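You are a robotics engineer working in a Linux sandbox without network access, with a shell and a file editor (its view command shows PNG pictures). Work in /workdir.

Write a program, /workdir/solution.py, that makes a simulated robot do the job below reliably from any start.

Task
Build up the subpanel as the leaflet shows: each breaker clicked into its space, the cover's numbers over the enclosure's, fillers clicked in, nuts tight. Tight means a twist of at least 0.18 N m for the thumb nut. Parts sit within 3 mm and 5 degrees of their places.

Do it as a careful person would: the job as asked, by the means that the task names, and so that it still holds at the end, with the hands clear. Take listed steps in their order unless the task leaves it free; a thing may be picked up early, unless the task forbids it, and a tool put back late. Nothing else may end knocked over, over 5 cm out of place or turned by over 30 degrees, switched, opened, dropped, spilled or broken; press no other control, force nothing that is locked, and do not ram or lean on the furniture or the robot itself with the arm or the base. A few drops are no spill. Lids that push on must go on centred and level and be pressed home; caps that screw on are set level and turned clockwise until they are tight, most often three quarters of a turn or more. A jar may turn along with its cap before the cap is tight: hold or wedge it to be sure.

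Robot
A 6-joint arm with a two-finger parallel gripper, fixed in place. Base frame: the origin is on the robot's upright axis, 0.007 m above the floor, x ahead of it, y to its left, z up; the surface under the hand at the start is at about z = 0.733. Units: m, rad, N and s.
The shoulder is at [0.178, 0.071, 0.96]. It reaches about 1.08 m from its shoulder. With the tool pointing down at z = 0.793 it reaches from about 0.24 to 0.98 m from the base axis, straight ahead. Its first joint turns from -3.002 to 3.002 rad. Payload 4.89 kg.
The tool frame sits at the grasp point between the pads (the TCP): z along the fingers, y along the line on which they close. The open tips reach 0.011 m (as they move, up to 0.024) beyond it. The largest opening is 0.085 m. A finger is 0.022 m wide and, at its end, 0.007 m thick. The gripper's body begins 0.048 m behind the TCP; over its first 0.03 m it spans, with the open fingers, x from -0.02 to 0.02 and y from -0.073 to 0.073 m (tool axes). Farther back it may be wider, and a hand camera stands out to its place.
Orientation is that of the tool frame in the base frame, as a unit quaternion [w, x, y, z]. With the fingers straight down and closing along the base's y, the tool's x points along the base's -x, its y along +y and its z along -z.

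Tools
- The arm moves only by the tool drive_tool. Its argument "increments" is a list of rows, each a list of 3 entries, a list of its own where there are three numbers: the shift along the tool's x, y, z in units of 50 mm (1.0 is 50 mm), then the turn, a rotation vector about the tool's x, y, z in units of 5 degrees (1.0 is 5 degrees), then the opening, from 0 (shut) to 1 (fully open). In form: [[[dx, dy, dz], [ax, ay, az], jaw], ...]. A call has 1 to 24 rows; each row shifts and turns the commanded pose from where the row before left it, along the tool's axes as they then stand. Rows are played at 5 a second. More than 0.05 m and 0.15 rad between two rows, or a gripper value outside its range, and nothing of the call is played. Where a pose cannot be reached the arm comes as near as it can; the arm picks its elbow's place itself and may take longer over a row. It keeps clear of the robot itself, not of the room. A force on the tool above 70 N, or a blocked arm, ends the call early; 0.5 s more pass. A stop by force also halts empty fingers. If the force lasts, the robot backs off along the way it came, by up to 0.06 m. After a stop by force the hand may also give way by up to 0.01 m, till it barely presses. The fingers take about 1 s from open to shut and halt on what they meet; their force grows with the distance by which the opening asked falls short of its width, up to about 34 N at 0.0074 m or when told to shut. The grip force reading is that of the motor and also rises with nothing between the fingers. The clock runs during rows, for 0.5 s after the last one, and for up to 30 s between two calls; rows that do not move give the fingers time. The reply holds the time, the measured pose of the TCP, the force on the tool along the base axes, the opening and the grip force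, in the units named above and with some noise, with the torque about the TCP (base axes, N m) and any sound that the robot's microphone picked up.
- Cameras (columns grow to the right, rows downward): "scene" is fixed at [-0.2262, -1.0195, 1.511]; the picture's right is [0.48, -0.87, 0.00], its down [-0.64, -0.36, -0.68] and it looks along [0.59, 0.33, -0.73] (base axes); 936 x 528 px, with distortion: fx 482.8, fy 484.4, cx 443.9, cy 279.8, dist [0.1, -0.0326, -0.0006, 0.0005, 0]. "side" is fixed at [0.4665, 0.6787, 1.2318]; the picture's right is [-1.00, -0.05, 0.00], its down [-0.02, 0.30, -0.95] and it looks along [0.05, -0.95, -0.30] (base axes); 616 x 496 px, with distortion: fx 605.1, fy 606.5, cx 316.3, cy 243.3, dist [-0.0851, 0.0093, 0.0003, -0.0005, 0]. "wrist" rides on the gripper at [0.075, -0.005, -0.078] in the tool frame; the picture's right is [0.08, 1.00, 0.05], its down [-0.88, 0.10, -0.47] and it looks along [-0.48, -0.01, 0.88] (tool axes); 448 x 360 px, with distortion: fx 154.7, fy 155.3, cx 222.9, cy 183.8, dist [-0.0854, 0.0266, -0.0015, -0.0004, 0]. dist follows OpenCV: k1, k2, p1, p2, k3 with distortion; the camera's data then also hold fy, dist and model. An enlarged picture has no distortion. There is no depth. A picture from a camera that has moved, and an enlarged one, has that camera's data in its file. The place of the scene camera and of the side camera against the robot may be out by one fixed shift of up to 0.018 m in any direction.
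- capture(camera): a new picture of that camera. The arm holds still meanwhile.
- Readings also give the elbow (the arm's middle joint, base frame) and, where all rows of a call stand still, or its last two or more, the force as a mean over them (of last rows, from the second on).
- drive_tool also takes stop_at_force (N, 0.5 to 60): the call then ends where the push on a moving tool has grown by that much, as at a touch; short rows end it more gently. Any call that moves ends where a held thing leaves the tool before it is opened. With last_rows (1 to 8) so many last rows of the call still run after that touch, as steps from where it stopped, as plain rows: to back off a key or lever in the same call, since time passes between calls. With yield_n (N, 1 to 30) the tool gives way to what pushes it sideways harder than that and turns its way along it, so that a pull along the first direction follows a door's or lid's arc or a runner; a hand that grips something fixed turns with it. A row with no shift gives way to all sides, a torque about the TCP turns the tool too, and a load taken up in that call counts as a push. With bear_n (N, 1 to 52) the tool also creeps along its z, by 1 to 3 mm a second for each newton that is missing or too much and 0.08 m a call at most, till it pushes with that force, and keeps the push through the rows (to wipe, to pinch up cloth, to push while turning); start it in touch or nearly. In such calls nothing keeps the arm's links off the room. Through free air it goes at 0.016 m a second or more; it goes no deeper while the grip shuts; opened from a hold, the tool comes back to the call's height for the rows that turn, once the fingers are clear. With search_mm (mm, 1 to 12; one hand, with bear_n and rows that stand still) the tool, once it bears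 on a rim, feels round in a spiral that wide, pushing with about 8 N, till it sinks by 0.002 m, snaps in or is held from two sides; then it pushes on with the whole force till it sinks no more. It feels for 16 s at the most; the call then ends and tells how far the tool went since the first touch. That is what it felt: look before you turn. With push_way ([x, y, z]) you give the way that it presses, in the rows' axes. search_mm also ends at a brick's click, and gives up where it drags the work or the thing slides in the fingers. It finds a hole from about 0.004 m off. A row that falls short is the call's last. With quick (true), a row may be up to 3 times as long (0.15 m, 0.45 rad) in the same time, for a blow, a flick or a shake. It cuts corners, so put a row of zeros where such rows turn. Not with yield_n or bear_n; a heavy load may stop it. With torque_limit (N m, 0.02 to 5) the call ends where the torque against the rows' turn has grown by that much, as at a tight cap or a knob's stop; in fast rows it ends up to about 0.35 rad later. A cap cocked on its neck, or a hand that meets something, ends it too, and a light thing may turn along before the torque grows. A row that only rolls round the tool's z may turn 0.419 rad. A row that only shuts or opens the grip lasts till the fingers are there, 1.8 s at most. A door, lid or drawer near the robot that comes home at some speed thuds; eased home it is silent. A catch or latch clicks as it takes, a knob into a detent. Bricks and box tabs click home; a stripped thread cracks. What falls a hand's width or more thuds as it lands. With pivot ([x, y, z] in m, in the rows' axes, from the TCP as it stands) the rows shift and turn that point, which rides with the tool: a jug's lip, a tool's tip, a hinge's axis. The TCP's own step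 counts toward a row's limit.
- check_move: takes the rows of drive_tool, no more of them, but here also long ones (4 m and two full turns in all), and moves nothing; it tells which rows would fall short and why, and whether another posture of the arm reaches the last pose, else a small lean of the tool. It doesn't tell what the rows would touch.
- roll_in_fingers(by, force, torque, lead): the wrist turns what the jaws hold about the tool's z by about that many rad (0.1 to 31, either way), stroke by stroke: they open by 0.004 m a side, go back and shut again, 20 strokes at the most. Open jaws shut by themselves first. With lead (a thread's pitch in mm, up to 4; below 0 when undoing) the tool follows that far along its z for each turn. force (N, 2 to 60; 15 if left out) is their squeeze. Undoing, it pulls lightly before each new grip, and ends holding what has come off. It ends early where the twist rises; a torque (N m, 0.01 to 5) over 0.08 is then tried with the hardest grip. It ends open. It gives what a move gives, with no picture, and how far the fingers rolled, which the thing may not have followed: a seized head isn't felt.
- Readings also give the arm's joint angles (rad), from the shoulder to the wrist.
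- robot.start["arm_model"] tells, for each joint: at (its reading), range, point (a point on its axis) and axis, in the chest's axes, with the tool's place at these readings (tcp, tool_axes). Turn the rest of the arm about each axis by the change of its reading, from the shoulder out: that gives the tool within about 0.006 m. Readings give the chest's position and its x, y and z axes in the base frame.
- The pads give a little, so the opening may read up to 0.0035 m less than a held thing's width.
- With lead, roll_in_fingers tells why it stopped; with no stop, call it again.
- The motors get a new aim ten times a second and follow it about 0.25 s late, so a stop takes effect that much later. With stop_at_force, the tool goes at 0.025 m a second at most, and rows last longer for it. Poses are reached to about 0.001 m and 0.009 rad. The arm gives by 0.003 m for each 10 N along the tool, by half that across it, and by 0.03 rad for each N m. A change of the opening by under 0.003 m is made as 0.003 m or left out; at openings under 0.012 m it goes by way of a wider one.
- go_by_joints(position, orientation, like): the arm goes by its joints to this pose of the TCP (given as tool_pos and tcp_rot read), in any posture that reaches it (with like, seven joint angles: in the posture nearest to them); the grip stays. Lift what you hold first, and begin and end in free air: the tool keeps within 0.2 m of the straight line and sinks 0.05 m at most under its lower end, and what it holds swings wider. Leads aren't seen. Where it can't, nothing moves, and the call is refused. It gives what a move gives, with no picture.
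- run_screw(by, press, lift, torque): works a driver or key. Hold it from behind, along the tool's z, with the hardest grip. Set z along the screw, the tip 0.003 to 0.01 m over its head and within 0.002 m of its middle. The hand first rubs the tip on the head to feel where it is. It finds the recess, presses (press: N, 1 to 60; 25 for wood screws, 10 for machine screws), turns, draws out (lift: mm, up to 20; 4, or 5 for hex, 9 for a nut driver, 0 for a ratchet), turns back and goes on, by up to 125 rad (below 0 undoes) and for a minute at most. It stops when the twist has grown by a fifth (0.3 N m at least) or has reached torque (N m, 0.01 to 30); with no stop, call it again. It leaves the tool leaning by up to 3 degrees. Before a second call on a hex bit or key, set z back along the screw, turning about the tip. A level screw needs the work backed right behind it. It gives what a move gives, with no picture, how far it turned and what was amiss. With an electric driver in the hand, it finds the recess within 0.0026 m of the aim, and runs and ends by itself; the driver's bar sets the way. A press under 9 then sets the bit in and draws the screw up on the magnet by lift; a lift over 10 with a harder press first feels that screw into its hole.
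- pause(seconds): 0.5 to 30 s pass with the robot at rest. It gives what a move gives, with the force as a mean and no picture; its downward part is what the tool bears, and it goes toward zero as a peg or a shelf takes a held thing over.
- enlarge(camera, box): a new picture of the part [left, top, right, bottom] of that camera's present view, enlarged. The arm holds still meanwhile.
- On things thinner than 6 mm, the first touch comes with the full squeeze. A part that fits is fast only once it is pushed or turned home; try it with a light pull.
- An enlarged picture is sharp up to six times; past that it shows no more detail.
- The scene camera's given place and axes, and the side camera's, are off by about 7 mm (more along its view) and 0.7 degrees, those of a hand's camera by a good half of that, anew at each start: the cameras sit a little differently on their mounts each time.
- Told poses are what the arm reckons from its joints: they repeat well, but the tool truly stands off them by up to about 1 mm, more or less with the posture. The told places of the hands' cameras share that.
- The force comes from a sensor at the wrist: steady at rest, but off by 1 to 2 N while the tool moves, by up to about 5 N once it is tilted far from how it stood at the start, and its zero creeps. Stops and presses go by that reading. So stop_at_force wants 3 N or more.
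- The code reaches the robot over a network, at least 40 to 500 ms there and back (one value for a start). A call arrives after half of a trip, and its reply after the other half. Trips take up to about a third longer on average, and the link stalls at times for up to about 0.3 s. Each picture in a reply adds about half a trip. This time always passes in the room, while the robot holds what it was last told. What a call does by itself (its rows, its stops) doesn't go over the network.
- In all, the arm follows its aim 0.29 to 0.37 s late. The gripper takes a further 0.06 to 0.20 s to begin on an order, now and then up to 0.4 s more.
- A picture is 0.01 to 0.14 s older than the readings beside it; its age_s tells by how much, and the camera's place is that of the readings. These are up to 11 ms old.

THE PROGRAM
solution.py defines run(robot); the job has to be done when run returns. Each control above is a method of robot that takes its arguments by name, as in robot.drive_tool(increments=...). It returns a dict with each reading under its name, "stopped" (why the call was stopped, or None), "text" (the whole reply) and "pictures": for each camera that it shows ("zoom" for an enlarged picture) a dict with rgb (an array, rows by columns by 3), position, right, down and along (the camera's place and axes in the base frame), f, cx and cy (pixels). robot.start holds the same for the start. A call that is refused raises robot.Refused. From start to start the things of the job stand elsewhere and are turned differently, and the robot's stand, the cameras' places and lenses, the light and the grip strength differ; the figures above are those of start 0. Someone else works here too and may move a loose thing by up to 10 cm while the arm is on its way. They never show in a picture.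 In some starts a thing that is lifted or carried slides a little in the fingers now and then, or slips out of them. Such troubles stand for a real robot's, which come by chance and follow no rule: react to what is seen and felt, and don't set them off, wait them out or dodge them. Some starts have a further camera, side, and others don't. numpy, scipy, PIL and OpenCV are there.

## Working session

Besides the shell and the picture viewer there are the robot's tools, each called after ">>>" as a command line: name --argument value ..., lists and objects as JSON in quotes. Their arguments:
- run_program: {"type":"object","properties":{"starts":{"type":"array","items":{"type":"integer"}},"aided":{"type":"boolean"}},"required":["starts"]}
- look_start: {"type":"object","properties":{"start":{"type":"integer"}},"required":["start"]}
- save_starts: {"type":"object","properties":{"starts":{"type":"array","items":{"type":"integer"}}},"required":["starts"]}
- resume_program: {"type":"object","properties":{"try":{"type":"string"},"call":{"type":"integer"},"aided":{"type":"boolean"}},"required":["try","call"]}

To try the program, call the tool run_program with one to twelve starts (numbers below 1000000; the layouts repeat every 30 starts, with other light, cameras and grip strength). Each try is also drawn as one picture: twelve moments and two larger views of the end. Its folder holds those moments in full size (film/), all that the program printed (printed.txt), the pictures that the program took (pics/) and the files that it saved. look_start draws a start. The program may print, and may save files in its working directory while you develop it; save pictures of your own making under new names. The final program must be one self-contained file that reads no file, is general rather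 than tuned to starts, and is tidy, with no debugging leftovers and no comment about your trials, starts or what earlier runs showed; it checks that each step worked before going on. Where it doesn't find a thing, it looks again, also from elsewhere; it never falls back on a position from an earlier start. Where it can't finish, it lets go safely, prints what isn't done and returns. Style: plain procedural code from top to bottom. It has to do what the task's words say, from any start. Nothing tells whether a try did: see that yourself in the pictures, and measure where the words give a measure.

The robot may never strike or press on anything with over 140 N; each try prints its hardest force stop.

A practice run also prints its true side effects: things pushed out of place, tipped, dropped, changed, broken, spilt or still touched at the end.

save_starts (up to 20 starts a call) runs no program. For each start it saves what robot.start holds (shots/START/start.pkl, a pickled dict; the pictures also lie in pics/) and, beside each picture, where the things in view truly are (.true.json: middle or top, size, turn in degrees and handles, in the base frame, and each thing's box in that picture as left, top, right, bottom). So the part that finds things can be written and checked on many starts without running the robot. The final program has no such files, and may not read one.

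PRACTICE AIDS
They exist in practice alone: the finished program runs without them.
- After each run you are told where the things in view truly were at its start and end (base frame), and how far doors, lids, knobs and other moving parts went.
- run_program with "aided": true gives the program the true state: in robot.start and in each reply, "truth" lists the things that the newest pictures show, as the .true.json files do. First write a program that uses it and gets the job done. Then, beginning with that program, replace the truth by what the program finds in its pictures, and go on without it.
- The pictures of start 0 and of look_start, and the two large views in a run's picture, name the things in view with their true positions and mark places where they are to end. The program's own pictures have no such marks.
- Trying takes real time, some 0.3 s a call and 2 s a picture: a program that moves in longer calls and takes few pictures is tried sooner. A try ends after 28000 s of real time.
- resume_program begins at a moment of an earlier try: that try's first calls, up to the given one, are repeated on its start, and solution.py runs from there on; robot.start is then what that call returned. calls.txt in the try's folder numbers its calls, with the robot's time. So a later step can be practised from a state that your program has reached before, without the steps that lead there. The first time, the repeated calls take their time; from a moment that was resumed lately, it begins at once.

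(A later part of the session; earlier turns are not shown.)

```bash
cd /workdir && cat src/50_find.py src/52_scene.py
```

```text
# ---------------------------------------------------------------- finding things

ROUGH = (0.015, 0.015, 0.003, 0, 0, 0.08, 0.03)


def the(cell, kind):
    return next(thing for thing in cell["things"] if thing["kind"] == kind)


def bearing_of(cell, place):
    return heading(place - cell["arm"]["base"])


def survey(cell, bearings, distance=0.78, side=1):
    """Pictures of the table from high above, at these bearings from the robot."""
    views = []
    cell["gap"] = OPEN
    for bearing in bearings:
        below = shift([*cell["arm"]["base"][:2], cell["table"]]) @ turn(bearing * Z)
        place = apply(below, [distance, 0.05 * side, 0.36])
        travel(cell, within_reach(cell["arm"], hand_pose(place, bearing + side * np.pi / 2, -15 * DEG)))
        views.append(look(cell, apply(below, corners([box((0.38, 1.15), 0.3, 0)]))))
    return views


def survey_table(cell, variant=0):
    """Two rows of pictures over the work; each variant takes them from other places."""
    bearings = bearing_of(cell, the(cell, "enclosure")["pose"][:3, 3]) + np.arange(-28, 53, 16) * DEG
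    side, inward = SIDES[1 - variant % 2], 0.05 * (variant // 2 % 3)
    return (survey(cell, bearings[:0:-1] - 8 * DEG, 0.55 + inward, side) + survey(cell, bearings, 0.8 - inward, side))


def tints_at(views, points):
    return tint_of(np.vstack([sample(view["colours"], project(view, points)[None])[0][in_sight(view, points)]
                              for view in views]))


def set_size(cell, unit):
    shapes = make_shapes(unit)
    cell.update(unit=unit, shapes=shapes, marks=make_marks(unit), grips=make_grips(unit),
                stances={kind: stances(shapes[kind]) for kind in SMALL + ["cover"]})


def find_large(cell, views, kind, middle):
    """Add the enclosure, the cover or the leaflet to the known things, with a rough pose and size."""
    poses = spread_out(grid(middle, 0.6, 0.03), np.arange(0, 360, 12) * DEG, [turn(EASEL * X * (kind == "leaflet"))])
    pose, score = max((search(partial(likeness, views), cell["marks"][kind], poses @ scaled(size), ROUGH)
                       for size in (0.93, 1, 1.08)), key=lambda match: match[1])
    if score < 0.5:
        raise RuntimeError(f"the {kind} was not found")
    cell["things"].append(dict(kind=kind, pose=pose, fitted=kind == "enclosure"))


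def relocate(cell, views, kind, sizes=(1,)):
    """Measure the enclosure, the cover or the leaflet anew, wherever near its last place it is now."""
    thing, shape = the(cell, kind), cell["shapes"][kind]
    views, known = [screened(view, solids_of(cell, others(cell, thing))) for view in views], thing["pose"]
    fits = [fit_on_level(views, shape, known, 4)]
    for size in sizes:
        poses = spread_out(grid(known[:3, 3], 0.2, 0.02), np.arange(-40, 41, 8) * DEG, [make_pose(size * known[:3, :3], 0)])
        rough = best_match(cell, views, kind, poses, (0.01, 0.01, 0, 0, 0, 0.06, 0))[0]
        fits += [fit_on_level(views, shape, rough, reach) for reach in (12, 30)]
    move_thing(cell, thing, max(fits, key=lambda fit: fit[1])[0])


def first_look(cell, variant):
    """Learn the tints of the table and of grey things, and find the enclosure, round the place at which the scene camera is aimed."""
    scene = camera_pose(cell["robot"].start["pictures"]["scene"])
    middle = apply(scene, (cell["table"] - scene[2, 3]) / scene[2, 2] * Z)
    views = survey(cell, bearing_of(cell, middle) + np.array([-1, 0, 1]) * (14 + 7 * variant) * DEG, 0.74, SIDES[1 - variant % 2])
    tints = tints_at(views, grid(middle, 0.3, 0.01))
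    cell["wood"] = np.median(tints[tints[:, 2] > np.percentile(tints[:, 2], 35)], axis=0)
    tints = tint_of(np.vstack([view["colours"][view["depth"] > 1] for view in views]))
    bright = tints[tints[:, 0] > cell["wood"][0] - 0.2]
    cell["grey"] = np.median(bright[bright[:, 2] < np.percentile(bright[:, 2], 10)], axis=0)
    for view in views:
        sort_tints(view, cell["wood"], cell["grey"])
    find_large(cell, views, "enclosure", middle)


def circle_round(cell, points):
    """Pictures of some points from all round."""
    middle, views = np.r_[points.mean(0)[:2], cell["table"]], []
    bearing, room, hand = bearing_of(cell, middle), obstacles(cell, cell["things"]), hand_balls(cell, OPEN) + [0, 0, 0, 0.02]
    cell["gap"] = OPEN
    for aside, height, facing, lean in ((0.15, 0.19, 90, -30), (-0.08, 0.19, 90, -30), (-0.1, 0.21, 90, 15), (0, 0.2, 0, 0),
                                        (0, 0.24, 0, -25), (0.1, 0.21, -90, 15), (0.08, 0.19, -90, -30), (-0.15, 0.19, -90, -30)):
        place = middle + aside * level(bearing + np.pi / 2) + height * Z
        tools = [within_reach(cell["arm"], hand_pose(place + rise * Z, bearing + facing * DEG, lean * DEG))
                 for rise in (0, 0.06, 0.12, 0.18)]
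        travel(cell, next((tool for tool in tools if is_free(cell, room, [tool], hand)), tools[-1]))
        views.append(look(cell, points))
    return views


def calibrate(cell, near, far):
    """Fit the camera's mounting, the table's height and the parts' size to the outlines of enclosure and cover."""
    enclosure, cover, views = the(cell, "enclosure"), the(cell, "cover"), near + far
    size, floor = norm(enclosure["pose"][:3, 0]), enclosure["pose"][2, 3]
    rough = [shift([*thing["pose"][:2, 3], floor]) @ turn(heading(thing["pose"][:3, 0]) * Z) for thing in (enclosure, cover)]

    def poses(numbers):
        return [shift(numbers[6] * Z) @ slid(pose, step) for pose, step in zip(rough, numbers[8:14].reshape(2, 3))]

    def arrange(numbers):
        sized, correction = poses(numbers) @ scaled(size + numbers[7]), nudge(numbers[:6])
        moved = [{**view, "pose": shift(error) @ view["told"] @ correction} for view, error in zip(views, numbers[14:].reshape(-1, 3))]
        return ([(view, cell["shapes"]["enclosure"], sized[0]) for view in moved]
                + [(view, cell["shapes"]["cover"], sized[1]) for view in moved[len(near):]])

    spreads = [0.004] * 3 + [0.008] * 3 + [0.01, 0.02] + [0.01, 0.01, 0.03] * 2 + [0.4 * MM] * 3 * len(views)
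    numbers, share = fit_edges(arrange, spreads, (16, 16, 12, 12, 9, 9, 6, 6, 4, 4, 3, 3, 2, 2, 1.2, 0.8))
    if share < 0.71:
        raise RuntimeError("the camera could not be calibrated on the enclosure")
    enclosure["pose"], cover["pose"] = poses(numbers)
    cell.update(correction=nudge(numbers[:6]), table=floor + numbers[6])
    for view in views:
        view["pose"] = view["told"] @ cell["correction"]
    mounts = np.array([inv(view["tool"]) @ view["pose"] for view in views])
    cell["mount"] = make_pose(Rotation.from_matrix(mounts[:, :3, :3]).mean().as_matrix(), mounts[:, :3, 3].mean(0))
    set_size(cell, cell["unit"] * (size + numbers[7]))


def right_way_round(cell, views, feature, pose):
    """The pose, or its half turn if that puts a feature where the views show it, and whether they show it clearly."""
    poses = np.array([pose, pose @ turn(np.pi * Z)])
    kept, turned = likeness(views, cell["marks"][feature], poses)
    return poses[int(turned > kept + 0.08)], abs(turned - kept) > 0.08


def with_toggle(cell, views, kind, pose):
    """A breaker's pose with the toggle at the end at which it is seen; any other part's pose as it is."""
    if kind not in POLES:
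        return pose, True
    body = [(pose, cell["shapes"][kind]["boxes"][:2])]
    return right_way_round(cell, [screened(view, body) for view in views], "toggle", pose)


def likely_poses(cell, views, kind, floor):
    """Resting poses of a part that would account for the patches of its tint."""
    tint, middle = int(cell["marks"][kind][0, 6]), tinted_middle(cell["marks"][kind])
    turned = spread_out([0 * Z], np.arange(0, 360, 15) * DEG, cell["stances"][kind])
    offsets = turned[:, :3, :3] @ middle + turned[:, :3, 3]
    poses = [np.zeros((0, 4, 4))]
    for view in views:
        depth = (on_level(view, pixels_of(view), floor + offsets[:, 2].max()) - view["pose"][:3, 3]) @ view["pose"][:3, 2]
        patches = (view["tints"][tint] > 0.5) & (depth < view["depth"])
        _, _, stats, centres = cv2.connectedComponentsWithStats(patches.astype(np.uint8))
        distances = norm(on_level(view, centres, floor) - view["pose"][:3, 3], axis=1)
        sizes = np.sqrt(stats[:, 4]) * distances / view["f"]
        for centre in centres[(sizes > 8 * MM) & (sizes < 75 * MM) & (distances < 0.8)]:
            poses.append(turned.copy())
            poses[-1][:, :3, 3] += on_level(view, centre, floor + offsets[:, 2:]) - offsets
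    return np.concatenate(poses)


def best_match(cell, views, kind, poses, spreads=(0.004, 0.004, 0, 0, 0, 0.12, 0)):
    return search(partial(likeness, views), cell["marks"][kind], poses, spreads, bounds(cell["shapes"][kind]["boxes"]).mean(0))


def stance_matches(cell, views, kind, poses):
    """The best pose and its likeness for each stance among these poses."""
    groups = [poses[poses[:, 2, :3] @ stance[2, :3] > 0.999] for stance in cell["stances"][kind]]
    return [best_match(cell, views, kind, group) for group in groups if len(group)]


def odds(kind, pose):
    """Parts mostly stand upright, and breakers also lie on a side; other stances need clearer evidence."""
    return 1.0 if pose[2, 2] > 0.99 or (kind in POLES and abs(pose[2, 0]) > 0.99) else 0.85


def over_panel(cell, pose, places, extra=0):
    """Which places lie within the outline of the panel at this pose, or within so many mm of it."""
    return within(apply(inv(pose), places), box(180 + extra, 80 + extra, 200)[None] * cell["unit"])


def find_parts(cell, views, least):
    """Add to the known things as many of the missing parts as the views show on the table, with at least this likeness."""
    for kinds, allowance in ((POLES, 0), (("nut", "filler"), 1)):
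        views = [screened(view, solids_of(cell, cell["things"]), allowance) for view in views]
        for kind in sorted((kind for kind in missing_parts(cell) if kind in kinds), key=SMALL.index):
            poses = likely_poses(cell, views, kind, cell["table"])
            places = poses[:, :3, :3] @ tinted_middle(cell["marks"][kind]) + poses[:, :3, 3]
            outside = ~over_panel(cell, the(cell, "enclosure")["pose"], places)
            found = stance_matches(cell, views, kind, poses[outside & on_ground(cell, places, -0.12)])
            pose, score = max(found, key=lambda entry: entry[1] * odds(kind, entry[0]), default=(None, 0))
            if score > least:
                cell["things"].append(dict(kind=kind, pose=with_toggle(cell, views, kind, pose)[0], score=score))
                views = [screened(view, solids_of(cell, cell["things"][-1:]), 0.06) for view in views]


def read_leaflet(cell, variant):
    """What goes into each space, from the leaflet's drawing from above: a list of kinds and their places (mm)."""
    drawing = the(cell, "leaflet")["pose"] @ shift(np.array(PLAN) * MM) @ scaled(PLAN_SCALE * MM)
    facing = heading(-drawing[:3, 2])
    place = drawing[:3, 3] - (0.12 + 0.04 * (variant % 3)) * level(facing) + 0.24 * Z
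    travel(cell, within_reach(cell["arm"], hand_pose(place, facing)))
    view = look(cell, apply(drawing, corners([box(290, 160, 0)])))
    xs, ys = np.meshgrid(np.arange(-290, 291, 2), np.arange(-150, 151, 2))
    template, found = np.pad(np.zeros((81, 181), np.float32), 6, constant_values=1), []
    for size in np.arange(0.85, 1.15, 0.015):
        flat = sample(view["colours"], project(view, apply(drawing, size * np.dstack([xs, ys, 0 * xs]))))
        _, score, _, (left, top) = cv2.minMaxLoc(cv2.matchTemplate(flat.min(2), template, cv2.TM_CCOEFF_NORMED))
        found.append((score, tint_of(flat[top + 6:top + 87, left + 6:left + 187])))
    score, plate = max(found, key=lambda entry: entry[0])

    def drawn_at(x, y):
        column, line = round(90 + x / 2), round(40 + y / 2)
        light, first, second = np.median(plate[line - 4:line + 5, column - 4:column + 5], (0, 1)) - np.median(plate, (0, 1))
        if np.hypot(first, second) < 0.27:
            return "filler" if light > 0.15 else None
        return min(HUES, key=lambda name: abs(wrap(np.arctan2(second, first) - HUES[name] * DEG)))

    row = [drawn_at(space_x(index), 8) for index in range(SPACES)]
    aligned = score > 0.5 and all(drawn_at(x, y) in ("red", "yellow") for x, y in STUDS)
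    plan, index = [], 0
    while index < SPACES:
        kind, poles = row[index], POLES.get(row[index], 1)
        if not (aligned and kind) or row[index:index + poles] != [kind] * poles:
            raise RuntimeError("the leaflet could not be read")
        plan.append((kind, space_x(index + (poles - 1) / 2)))
        index += poles
    return plan


def list_jobs(plan, unit):
    """The steps in their order; each part has a seat in the frame of what it goes onto."""
    steps = ([(kind, "enclosure", (x, 0, PAN)) for kind, x in plan if kind in POLES] + [("cover", "enclosure", (0, 0, RIM))]
             + [(kind, "cover", (x, 0, SHEET - PLUG)) for kind, x in plan if kind == "filler"]
             + [("nut", "cover", (x, y, SHEET)) for x, y in STUDS])
    return [dict(kind=kind, onto=onto, seat=shift(np.array(place) * unit), turned=0.0) for kind, onto, place in steps]


def take_stock(cell, variant):
    """Calibrate the camera, read the leaflet and find all the parts."""
    cell["things"] = [dict(kind="camera", pose=camera_pose(picture))
                      for name, picture in cell["robot"].start["pictures"].items() if name != "wrist"]
    first_look(cell, variant)
    enclosure, far = the(cell, "enclosure"), survey_table(cell, variant)
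    for kind in ("cover", "leaflet"):
        find_large(cell, far[-6:], kind, enclosure["pose"][:3, 3])
    near = circle_round(cell, apply(enclosure["pose"], corners([box(0.2, 0.1, (0.05, 0.07))])))
    calibrate(cell, near, far)
    cell["wood"] = np.median(tints_at([screened(view, solids_of(cell, cell["things"])) for view in far],
                                      grid(enclosure["pose"][:3, 3], 0.26, 0.01)), axis=0)
    for view in near + far:
        sort_tints(view, cell["wood"], cell["grey"])
    enclosure["pose"], clear = right_way_round(cell, near, "stabs", enclosure["pose"])
    if not clear:
        raise RuntimeError("it is not clear which way round the enclosure lies")
    leaflet = the(cell, "leaflet")
    foot = shift([*leaflet["pose"][:2, 3], cell["table"] + 3.5 * MM])
    leaflet["pose"] = foot @ turn(heading(leaflet["pose"][:3, 0]) * Z) @ turn(EASEL * X)
    relocate(cell, far, "leaflet", np.arange(0.9, 1.11, 0.015))
    cell["jobs"] = list_jobs(read_leaflet(cell, variant), cell["unit"])
    find_parts(cell, far, 0.42)
    feet = np.vstack([apply(pose, corners(boxes)) for pose, boxes in solids_of(cell, cell["things"])])
    cell["ground"] = ConvexHull(feet[feet[:, 2] < cell["table"] + 5 * MM, :2]).equations


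# ---------------------------------------------------------------- measuring from close by

def fit_on_level(views, shape, pose, reach):
    """A pose after fitting the outline by level moves within reach (mm), and the share of the outline that was seen."""
    spreads = np.array([1, 1, 1 / abs(shape["boxes"]).max()]) * reach * MM
    numbers, share = fit_edges(lambda step: [(view, shape, slid(pose, step)) for view in views], spreads,
                               np.geomspace(reach, 0.8, 4 + int(reach / 4)))
    return slid(pose, numbers), share


def locate(cell, thing, extra):
    """The pose of a loose part in a picture taken with so much room round it, and whether its outline fits well."""
    kind, known = thing["kind"], thing["pose"]
    outer = bounds(cell["shapes"][kind]["boxes"], extra)
    views = [screened(look(cell, apply(known, outer)), solids_of(cell, others(cell, thing)))]
    if kind in SMALL:
        poses = likely_poses(cell, views, kind, cell["table"])
        away = norm(poses[:, :2, :3] @ outer.mean(0) + poses[:, :2, 3] - apply(known, outer.mean(0))[:2], axis=1)
        matches = stance_matches(cell, views, kind, poses[away < 0.04 + extra])
    else:
        matches = [best_match(cell, views, kind, known[None])]
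    found = []
    for start in [known] + [pose for pose, _ in matches]:
        pose, share = fit_on_level(views, cell["shapes"][kind], start, 9)
        score = likeness(views, cell["marks"][kind], pose[None])[0]
        found.append((share * score * odds(kind, pose), share, score, pose))
    _, share, score, pose = max(found, key=lambda entry: entry[0])
    pose, clear = with_toggle(cell, views, kind, pose @ turn(np.pi * Z * (pose[:3, 1] @ known[:3, 1] < 0)))
    return pose, (clear or pose[2, 2] < 0.9) and score > 0.45 and share > (0.45 if score > 0.85 else 0.58)


def measure_part(cell, thing):
    """Measure a loose part from where the hand is, with a wider picture in between if it isn't where expected."""
    for extra in (0.018, 0.1, 0.018):
        thing["pose"], certain = locate(cell, thing, extra)
        if certain and extra < 0.1:
            return
    raise RuntimeError("it is not where it was seen before")


def move_thing(cell, thing, pose):
    """Note a thing's new pose; the parts of the panel move together."""
    change = pose @ inv(thing["pose"])
    for other in cell["things"]:
        if other is thing or (other.get("fitted") and thing.get("fitted")):
            other["pose"] = change @ other["pose"]


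def measure_panel(cell, views, kind, reaches):
    """Update the place of the whole panel from the outline of the enclosure or of the fitted cover."""
    thing = the(cell, kind)
    views = [screened(view, solids_of(cell, others(cell, thing))) for view in views]
    pose, share = max((fit_on_level(views, cell["shapes"][kind], thing["pose"], reach) for reach in reaches),
                      key=lambda fit: fit[1])
    if share < 0.45:
        raise RuntimeError(f"the {kind} is not where it was seen before")
    move_thing(cell, thing, pose)


def hover_over(cell, place, facings):
    """Bring the camera over a place, looking down, with the hand at one of these headings."""
    room, hand = obstacles(cell, cell["things"]), hand_balls(cell, cell["gap"])
    facings = sorted(facings, key=lambda angle: level(angle) @ cell["aim"][:3, 0])
    tools = [within_reach(cell["arm"], hand_pose(place + height * Z + 0.04 * level(facing), facing, -22 * DEG))
             for height in (0.2, 0.27, 0.34) for facing in facings]
    travel(cell, next((tool for tool in tools if is_free(cell, room, [tool], hand)), tools[-1]))


def check_panel(cell):
    """Measure the place of the whole panel from above its middle."""
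    pose = the(cell, "enclosure")["pose"]
    hover_over(cell, pose[:3, 3], heading(pose[:3, 1]) + np.array([0, np.pi]))
    view = look(cell, apply(pose, bounds(cell["shapes"]["enclosure"]["boxes"], 0.015)))
    measure_panel(cell, [view], "cover" if the(cell, "cover").get("fitted") else "enclosure", (5, 16))


def measure_stud(cell, view, job):
    """Move a nut's seat to where its stud stands in the cover's hole."""
    seat = seat_of(cell, job)
    pose, share = max((fit_on_level([view], cell["shapes"]["stud"], shift(offset) @ seat, 1.5)
                       for offset in grid(0 * Z, 3.5 * MM, 1.5 * MM)), key=lambda fit: fit[1])
    if share < 0.55:
        raise RuntimeError("its stud is not to be seen")
    job["seat"] = job["seat"] @ shift(apply(inv(seat), pose[:3, 3]))


def measure_held(cell, view):
    """Measure how the part lies in the fingers; a small part's tilt counts only where it is plain to see."""
    held, tool = cell["held"], cell["tool"]
    shape, pads = cell["shapes"][held["kind"]], shift((tip_reach(cell["reading"]["finger_gap"]) - 6 * MM) * Z)

    def in_hand(step):
        return pads @ nudge(step) @ inv(pads) @ held["in hand"]

    straight, tilted = (fit_edges(lambda step: [(view, shape, tool @ in_hand(step))], (2 * MM, 0.3 * MM, MM, *turns),
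                                  (6, 4, 2.5, 1.5, 0.8)) for turns in ((0, 0, 0.01), (0.01, 0.04, 0.01)))
    numbers, share = tilted if held["kind"] == "cover" or tilted[1] > straight[1] + 0.15 else straight
    if share < 0.4 or not is_holding(cell, held["grip"]):
        raise RuntimeError("it has slipped in the fingers")
    held["in hand"] = in_hand(numbers)
```

```bash
cd /workdir && cat src/55_fallen.py; cat dev/trace.py dev/drop.py v/core.py v/ed.py
```

```text
# ---------------------------------------------------------------- finding parts that lie any way up, on anything

def own_tint(kind):
    return TINTS.index({"nut": "yellow", "filler": "white"}.get(kind, kind))


def without_lookalikes(cell, views, kind):
    """The views without the known things that have the tint of this kind of part."""
    alike = [other for other in cell["things"] if other["kind"] in (kind, "leaflet") or {kind, other["kind"]} == {"yellow", "nut"}]
    alike += [{**the(cell, "cover"), "kind": "label"}] * (kind == "filler")
    return [screened(screened(view, solids_of(cell, cell["things"])), solids_of(cell, alike), 0.03) for view in views]


def tinted_places(views, tint, middle):
    """Places in space at which many views agree on a patch of this tint; the best come first."""
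    places = grid(middle, 0.8, 0.008)[:, None] + np.outer(np.arange(0.006, 0.13, 0.008), Z)
    hits, seen = 0.0, 1.5
    for view in views:
        pixels = project(view, places)
        visible = (places - view["pose"][:3, 3]) @ view["pose"][:3, 2] < sample(view["depth"], pixels)
        hits, seen = hits + visible * sample(cv2.blur(view["tints"][tint], (5, 5)), pixels), seen + visible
    places, votes = places.reshape(-1, 3), (hits / seen).ravel()
    while votes.max() > 0.25:
        yield places[votes.argmax()]
        votes[norm(places - places[votes.argmax()], axis=1) < 0.05] = 0


def rays_near(views, tint, place, radius):
    """Lines of sight near a place, most of them by a tint's patches: start, way, reach, worth if tinted and if dark."""
    rows, chances = [np.zeros(9)], [[1e-9]]
    for view in views:
        distance = max(apply(inv(view["pose"]), place)[2], 0.01)
        pixel, tinted, dark = distance / view["f"], view["tints"][tint], view["tints"][TINTS.index("dark")]
        near = (norm(pixels_of(view) - project(view, place), axis=2) * pixel < radius) & (view["depth"] > distance - 0.02)
        apart = cv2.distanceTransform((tinted < 0.5).astype(np.uint8), cv2.DIST_L2, 3)[near] * pixel
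        rows.append(np.c_[np.tile(view["pose"][:3, 3], (len(apart), 1)), ways_through(view, pixels_of(view)[near]),
                          view["depth"][near], 2 * tinted[near] - 1, 0.6 * dark[near] - 0.5 - 0.5 * tinted[near]])
        chances.append(np.where(apart < 5 * MM, 1, 0.08) * pixel)
    chances = np.concatenate(chances)
    return np.random.default_rng(0).choice(np.vstack(rows), 2400, p=chances / chances.sum()).astype(np.float32)


def coverage(shape, rays, poses):
    """For each pose, how well the shape accounts for what is seen along these lines of sight, up to about 1."""
    poses = poses.astype(np.float32)
    starts, ways = (rays[:, :3] - poses[:, None, :3, 3]) @ poses[:, :3, :3], rays[:, 3:6] @ poses[:, :3, :3]
    reach, worth = rays[:, 6], 0
    for index, solid in enumerate(shape["boxes"]):
        enter, leave = crossing(starts, ways, solid)
        hit = (enter < leave) & (enter < reach)
        reach, worth = np.where(hit, enter, reach), np.where(hit, rays[:, 7 + (index in shape.get("dark", ()))], worth)
    return worth.sum(1) / (np.maximum(rays[:, 7], 0).sum() + 0.02 * len(rays))


def fit_in_space(views, shape, pose, reach):
    """A pose after fitting the outline by any moves within reach (mm), and the share of the outline that was seen."""
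    spreads = np.repeat([1, 2 / abs(shape["boxes"]).max()], 3) * reach * MM
    numbers, share = fit_edges(lambda step: [(view, shape, pose @ nudge(step)) for view in views], spreads,
                               np.geomspace(reach, 1, 4 + int(reach / 2)))
    return pose @ nudge(numbers), share


def fit_freely(cell, views, kind, place):
    """The pose of a small part whose tint is seen at a place, and how well its colours and its outline fit."""
    shape, pivot, found = cell["shapes"][kind], tinted_middle(cell["marks"][kind]), []
    rays = rays_near(views, own_tint(kind), place, norm(corners(shape["boxes"]) - pivot, axis=1).max() + 0.012)
    steps = np.random.default_rng(0).normal(size=(8000, 7)) * [0.006, 0.006, 0.006, 3, 3, 3, 0]
    rough, _ = search(partial(coverage, shape), rays, jolted(shift(place - pivot), steps, pivot), [0.003] * 3 + [0.2] * 3 + [0], pivot)
    for axis in (0 * Z, X, Y, Z):
        twin = rough @ shift(pivot) @ turn(np.pi * axis) @ shift(-pivot)
        pose, score = search(partial(coverage, shape), rays, twin[None], [0.001] * 3 + [0.08] * 3 + [0], pivot)
        pose, share = fit_in_space(views, shape, pose, 3)
        found.append((pose, score * share))
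    return max(found, key=lambda entry: entry[1])


def as_it_lies(cell, kind, pose):
    """A thing that rests on the table if its pose is nearly one of its stances there, and else lies askew."""
    shape = cell["shapes"][kind]
    if shape.get("round"):
        pose = pose @ turn(heading(-pose[2]) * Z)
    stance, points = max(cell["stances"][kind], key=lambda stance: stance[2, :3] @ pose[2, :3]), corners(shape["boxes"])
    way = pose @ inv(stance)
    resting = shift([*way[:2, 3], cell["table"]]) @ turn(heading(way[:3, 0]) * Z) @ stance
    askew = norm(apply(pose, points) - apply(resting, points), axis=1).max() > 5 * MM
    return dict(kind=kind, pose=pose if askew else resting, askew=askew)


def find_fallen(cell, views, kind):
    """Add to the known things one more small part of this kind, after a close look from all round."""
    views = without_lookalikes(cell, views, kind)
    places = tinted_places(views, own_tint(kind), the(cell, "enclosure")["pose"][:3, 3])
    for place in itertools.islice((place for place in places if on_ground(cell, place, -0.12)), 4):
        pose, score = fit_freely(cell, views, kind, place)
        if score > 0.25:
            close = without_lookalikes(cell, circle_round(cell, apply(pose, bounds(cell["shapes"][kind]["boxes"], 0.025))), kind)
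            pose, score = fit_freely(cell, close, kind, apply(pose, tinted_middle(cell["marks"][kind])))
            if score > 0.3:
                return cell["things"].append(as_it_lies(cell, kind, pose))


def find_loose_cover(cell, views):
    """Measure the cover anew; it may lie on the table or have fallen onto something."""
    cover = the(cell, "cover")
    views = views + circle_round(cell, apply(cover["pose"], bounds(cell["shapes"]["cover"]["boxes"], 0.07)))
    views = [screened(view, solids_of(cell, [the(cell, "leaflet")])) for view in views]
    steps = np.random.default_rng(0).normal(size=(40000, 7)) * [0.05, 0.05, 0.025, 0.2, 0.2, 0.4, 0] + [0, 0, 0.04, 0, 0, 0, 0]
    starts = [best_match(cell, views, "cover", jolted(cover["pose"], steps * free, 0 * Z), np.repeat([0.008, 0.06], (3, 4)) * free)[0]
              for free in ([1, 1, 0, 0, 0, 1, 0], [1, 1, 1, 1, 1, 1, 0])]
    pose, share = max((fit_in_space(views, cell["shapes"]["cover"], start, 10) for start in starts), key=lambda fit: fit[1])
    if share < 0.45:
        raise RuntimeError("the cover was not found")
    cover.update(as_it_lies(cell, "cover", pose))


# ---- development tracing
import pickle,builtins,sys,traceback,time as _t
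np.set_printoptions(precision=1,suppress=True,linewidth=200)
LOG=[];CELL={};FRAMES=[]
def log(*a):
    c=CELL.get('c')
    with open('log.txt','a') as f: builtins.print('%5.0f'%(c['reading']['time_s'] if c else 0),*a,file=f)
def print(*a): log('PRINT',*a);a[0].startswith('Trouble') or builtins.print(*[str(x)[:110] for x in a])
def snap(cell): return {k:([dict(t) for t in v] if k=='things' else dict(v) if k in('held','sought') and v else list(v) if k=='jobs' and v else v) for k,v in cell.items() if k not in('robot','shapes','marks','grips','stances','reading')}
_mv=make_view
def make_view(cell,picture):
    f=sys._getframe(2);tag=f.f_code.co_name
    if tag=='circle_round' and cell['jobs']: tag='fallen'
    p=dict(picture);p['rgb']=cv2.imencode('.png',p['rgb'])[1]
    LOG.append(dict(picture=p,gap=cell['reading']['finger_gap'],tag=tag,state=snap(cell),truth=CELL.get('truth')))
    v=_mv(cell,picture);v['n']=len(LOG)-1;return v
class Spy:
    def __init__(s,r): s.r=r;s.n=0
    def __getattr__(s,k):
        a=getattr(s.r,k)
        if k in('start','Refused'): return a
        def call(**o):
            r=a(**o);s.n+=1
            if r.get('truth'): CELL['truth']=r['truth']
            if r.get('heard') or (r.get('stopped') and not('stop_at_force' in o or 'torque_limit' in o)): log('  call',s.n,'heard',r.get('heard'),'stopped',r.get('stopped'))
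            if 'tool_pos' in r:
                with open('moves.txt','a') as f: builtins.print(s.n,'%.0f'%r['time_s'],sys._getframe(2).f_code.co_name,np.array(r['tool_pos'])*1e3,'F',np.array(r['contact_force']),'T',np.array(r['ft_torque'])*100,'gap %.1f'%(r['finger_gap']*1e3),(r['stopped'] or '')[:40],r.get('heard') or '',file=f)
            return r
        return call
_su=set_up
def set_up(robot):
    CELL['c']=_su(robot);return CELL['c']
def P(p): return '%s h%.1f up%s'%(p[:3,3]*1e3,heading(p[:3,1])/DEG-90,p[2,:3]) if p is not None else None
def D(a,b): return '%s %s'%((inv(a)@b)[:3,3]*1e3,turn_between(a,b)/DEG)
def G(g): return 'w%.0f z%s'%(g['width']*1e3,g['pose'][:3,2])
SHOW=dict(
 find_large=lambda l:(l['kind'],'%.2f'%l['score']),
 calibrate=lambda l:('%.2f'%l['share'],l['numbers'][:3]*1e3,'unit %.4f table %.4f'%(l['cell']['unit']*1e3,l['cell']['table']),P(l['enclosure']['pose'])),
 read_leaflet=lambda l:('%.2f'%l['score'],''.join(k[0] for k in l['row'])),
 find_parts=lambda l:['%s%.2f'%(t['kind'][0],t['score']) for t in l['cell']['things'] if 'score' in t],
 fit_freely=lambda l:(l['kind'],len(l['views']),l['place']*1e3,np.array([f[1] for f in l['found']])*100),
 as_it_lies=lambda l:(l['kind'],l['askew'],P(inv(the(l['cell'],'enclosure')['pose'])@l['pose'])),
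 find_loose_cover=lambda l:('%.2f'%l['share'],),
 measure_stud=lambda l:('%.2f'%l['share'],D(l['seat'],l['pose'])),
 locate=lambda l:(l['kind'],l['extra'],'sh %.2f sc %.2f'%(l['share'],l['score']),D(l['known'],l['pose'])),
 measure_panel=lambda l:(l['kind'],'sh %.2f'%l['share'],P(l['pose'])),
 measure_held=lambda l:('sh %.2f'%l['share'],l['numbers'][:3]*1e3,l['numbers'][3:]/DEG,'tilted %.2f'%l['tilted'][1],l['tilted'][0][3:]/DEG),
 close_on=lambda l:(l['thing']['kind'],P(l['thing']['pose']),G(l['grip']),'gap %.1f'%(l['cell']['reading']['finger_gap']*1e3)),
 touch_down=lambda l:('%.1f'%((l['cell']['tool'][2,3]-l['tool'][2,3])*1e3),np.array(l['cell']['reading']['contact_force'])),
 press_home=lambda l:(l['cell']['clicked'],l['_']),
 put_down=lambda l:(P(l['pose']),),slide=lambda l:(P(l['pose']),),
 tighten=lambda l:('turned %.1f twist %.2f'%(l['job']['turned'],l['twist']),),
 do_job=lambda l:(l['kind'],'left',len(l['cell']['jobs']),'=========='))
def _tracer(frame,event,arg):
    if frame.f_code.co_name not in SHOW: return None
    frame.f_trace_lines=False
    def local(fr,ev,a):
        if ev=='return':
            try: o=SHOW[fr.f_code.co_name](fr.f_locals)
            except Exception as e: o=('?',repr(e))
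            log(fr.f_code.co_name,'v%d c%d'%(len(LOG)-1,CELL['c']['robot'].n),*o)
        return local
    return local
_run=run
def run(robot):
    sys.settrace(_tracer)
    try: _run(Spy(robot))
    except Exception: log(traceback.format_exc());builtins.print('CRASH',traceback.format_exc()[-150:])
    sys.settrace(None)
    pickle.dump(dict(log=LOG,start=dict(robot.start),end=snap(CELL['c'])),open('views.pkl','wb'))
KEYS=[(0.39, -0.3), (0.49, -0.34), (0.33, 0.37), (0.35, 0.25), (0.47, 0.27), (0.59, -0.22), (0.03, 0.49), (0.6, 0.2), (0.31, 0.56), (0.55, 0.12), (0.5, 0.25), (0.43, 0.26), (0.46, -0.33), (0.48, -0.06), (0.39, 0.36), (0.56, 0.06), (0.52, 0.14), (0.5, 0.31), (0.42, -0.3), (0.52, -0.28), (0.37, -0.51), (0.46, -0.26), (0.45, 0.21), (0.39, -0.27), (0.52, 0.11), (0.27, -0.47), (0.55, 0.12), (0.56, -0.02), (0.45, 0.04), (0.61, -0.1)]
def layout(): return int(norm(np.array(KEYS)-CELL['c']['robot'].start['tool_pos'][:2],axis=1).argmin())

# ---- development: forced drops, then views of where the part fell
DICE=np.random.default_rng(int(_t.time()*1e3)%100000);DROPPED=[]
def want_drop(cell,goal):
    k=cell['held']['kind'];n=len(cell['jobs'])
    return layout() in WHERE and sys._getframe(2).f_code.co_name=='bring_over_seat' and n not in DROPPED and DICE.random()<DROP.get(k,DROP['b'])
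_travel=travel
def travel(cell,goal):
    if not(cell['held'] and want_drop(cell,goal)): return _travel(cell,goal)
    DROPPED.append(len(cell['jobs']))
    way=(cell['aim'][:3,3]-goal[:3,3])*[1,1,0];way*=min(DICE.uniform(0,.25 if cell['held']['kind']=='cover' else .13)/norm(way),1)
    try: _travel(cell,within_reach(cell['arm'],slid(goal,[*way[:2],DICE.normal()*norm(way)*5])))
    except RuntimeError as e:
        if 'clear way' not in str(e): raise
        return _travel(cell,goal)
    set_gap(cell,cell['reading']['finger_gap']+.012);log('FORCED DROP',cell['held']['kind'],(inv(the(cell,'enclosure')['pose'])@cell['tool'])[:2,3]*1e3)
    raise RuntimeError('forced drop')
DROP=dict(b=.35,cover=.6,filler=.6,nut=.5)
WHERE=(21,23,25,27,29,3,4)
import glob
exec(''.join(open(f).read() for f in sorted(glob.glob('/workdir/src/[0-9]*.py'))))
import pickle
from util import mont,bgr
def mk(v):
    rgb=v['rgb']
    return dict(rgb=rgb,tone=cv2.GaussianBlur((rgb.astype(np.float32)/255)**.7,(0,0),.7),pose=make_pose(np.c_[v['right'],v['down'],v['along']],v['position']),f=v['f'],centre=np.array([v['cx'],v['cy']])-.5,screens=[])
def draw(view,items,sc=2,g=.6,im=None,col=(0,255,0)):
    if im is None: im=cv2.resize(bgr(view,g),None,fx=sc,fy=sc,interpolation=cv2.INTER_CUBIC)
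    for shape,pose in items:
        eye=apply(inv(pose),view['pose'][:3,3])
        P=outline(shape,eye,max(norm(eye),.08)/view['f']*4)[0];P=apply(pose,P);P=P[in_sight(view,P)]
        for u in project(view,P): cv2.circle(im,tuple((((u+.5)*sc-.5)*16).astype(int)),12,col,-1,cv2.LINE_AA,4)
    return im
np.set_printoptions(precision=2,suppress=True,linewidth=200)
class R: pass
def tr(st,name): return [t for t in st if name in t['name']]
def tpose(t): return shift([*t['centre'][:2],t['foot_top_z'][0]])@turn(t['yaw']*DEG*Z)
def load(path):
    import truth,re
    d=pickle.load(open(path+'/views.pkl','rb'));r=R();r.start=d['start'];cell=set_up(r);views=[]
    for l in d['log']:
        cell['reading']={'finger_gap':l['gap']};v=make_view(cell,l['picture']);v['rgb']=l['picture']['rgb'];v['tag']=l['tag'];v['tool']=l['tool'];views.append(v)
    return cell,views,truth.things(int(re.findall(r'start(\d+)',path)[0])%30)
RUNS=sorted(glob.glob('/workdir/runs/00[78]_*'))
PAL=np.array([[60,90,130],[0,0,0],[200,200,200],[55,55,55],[90,90,90],[0,0,0],[0,0,255],[255,80,0],[0,255,255],[0,255,0]])
def tintim(v): return np.clip(np.tensordot(v['tints'],PAL,(0,0)),0,255).astype(np.uint8)
def true_refs(views,T):
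    S=[v for v in views if v['tag']=='survey'];E=tpose(tr(T,'encl')[0]);z=E[2,3];u=tr(T,'encl')[0]['size'][0]/360
    def feat(P): return tint_of(np.vstack([sample(v['colours'],project(v,P)[None])[0][in_sight(v,P)] for v in S]))
    g=np.random.default_rng(0)
    C=np.array([t['centre'] for t in T]);P=C[g.integers(len(C),size=3000)]+g.normal(0,.06,(3000,3));P[:,2]=z
    return np.median(feat(P),0),np.median(feat(apply(E,np.array([[s*168,y,62] for s in SIDES for y in range(-40,40,5)])*u)),0)
def calibrated(p):
    r=pickle.load(open('/workdir/v/cal1.pkl','rb'))[p];cell,views,T=load(p);n=r['n']
    cell['correction']=nudge(n[:6]);cell['mount']=cell['mount']@cell['correction'];cell['unit']=norm(r['E'][:3,0])*MM;cell['table']=r['E'][2,3]
    cell['wood'],cell['grey']=true_refs(views,T)
    for v in views: v['pose']=v['told']@cell['correction'];sort_tints(v,cell['wood'],cell['grey'])
    for k in 'EC': cell[k]=shift(r[k][:3,3])@turn(heading(r[k][:3,0])*Z)
    cell['shapes']=make_shapes(cell['unit']);cell['marks']=make_marks(cell['unit'])
    return cell,views,T
from scipy.optimize import least_squares
import functools
@functools.lru_cache(4)
def rec(run): return pickle.load(open(glob.glob('/workdir/runs/%s/views.pkl'%run)[0],'rb'))
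@functools.lru_cache(8)
def sized(u):
    c={};set_size(c,u);return c
def at(run,n,state=None):
    """cell and view for picture n"""
    d=rec(run);l=d['log'][n];r=R();r.start=d['start']
    st=l['state'] if state is None else d['end'] if state=='end' else d['log'][state]['state']
    cell={**st,**sized(st['unit']),'robot':r,'reading':{'finger_gap':l['gap']},'tool':l['state']['tool']}
    cell['things']=[dict(t) for t in cell['things']]
    g=cell.get('ground',np.zeros((0,3)));cell['ground']=ConvexHull(g[:,0]).equations if g.ndim==3 else g
    p=dict(l['picture']);p['rgb']=cv2.imdecode(p['rgb'],1);v=make_view(cell,p);v['rgb']=p['rgb'];v['tag']=l['tag'];v['truth']=l['truth'];v['n']=n
    return cell,v
def tags(run,tag): return [i for i,l in enumerate(rec(run)['log']) if l['tag']==tag]
def items(cell): return [(cell['shapes'][t['kind']],t['pose']) for t in cell['things'] if t['kind']!='camera']
def lab(im,s): cv2.putText(im,str(s),(3,14),0,.5,(0,255,255),1);return im
import sys
def runs(pats): return [r.split('/')[-1] for a in pats for r in sorted(glob.glob('/workdir/runs/'+a)) if glob.glob(r+'/views.pkl')]
def spy(name,call):
    """locals of function name at return"""
    out={}
    def t(f,e,a):
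        if f.f_code.co_name!=name:return
        f.f_trace_lines=False
        def loc(fr,ev,a):
            if ev=='return': out.update(fr.f_locals)
            return loc
        return loc
    sys.settrace(t)
    try: out['ret']=call()
    except RuntimeError as e: out['err']=str(e)
    finally: sys.settrace(None)
    return out
def target(cell,v):
    L=[t for t in cell['things'] if t['kind'] in cell['grips'] and not t.get('fitted')]
    return min(L,key=lambda t:norm(project(v,apply(t['pose'],bounds(cell['shapes'][t['kind']]['boxes']).mean(0)))-[224,180]))
def surveys(run):
    """(cell, views) for each table survey, with the state that followed it"""
    T=tags(run,'survey');N=len(rec(run)['log']);G=[list(g) for _,g in itertools.groupby(enumerate(T),lambda e:e[1]-e[0])]
    for g in G:
        g=[n for _,n in g]
        if len(g)<11: continue
        g=g[-11:];s=next((n for n in range(g[-1]+1,N) if rec(run)['log'][n]['tag'] not in('circle_enclosure','circle_round','read_leaflet')),'end')
        V=[at(run,n,s) for n in g];yield V[0][0],[v for _,v in V]
def fallen_sets(run):
    T=tags(run,'fallen');G=[[n for _,n in g] for _,g in itertools.groupby(enumerate(T),lambda e:e[1]-e[0])]
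    return [g[i:i+16] for g in G for i in range(0,len(g),16)]
def sub(f,a,b):
    s=open('/workdir/src/'+f).read();assert a in s,(f,a);open('/workdir/src/'+f,'w').write(s.replace(a,b))
def cut(f,a,b,new):
    s=open('/workdir/src/'+f).read();i=s.index(a);j=s.index(b,i) if b else len(s);open('/workdir/src/'+f,'w').write(s[:i]+new+s[j:])
def fn(name,new):
    import glob,re
    for f in glob.glob('/workdir/src/*.py'):
        s=open(f).read();m=re.search(r'^def %s\(.*?(?=\n\n\n|\n\Z)'%name,s,re.S|re.M)
        if m:
            open(f,'w').write(s[:m.start()]+new.strip('\n')+s[m.end():] if new else s[:m.start()-3]+s[m.end():]);return
    raise KeyError(name)
```

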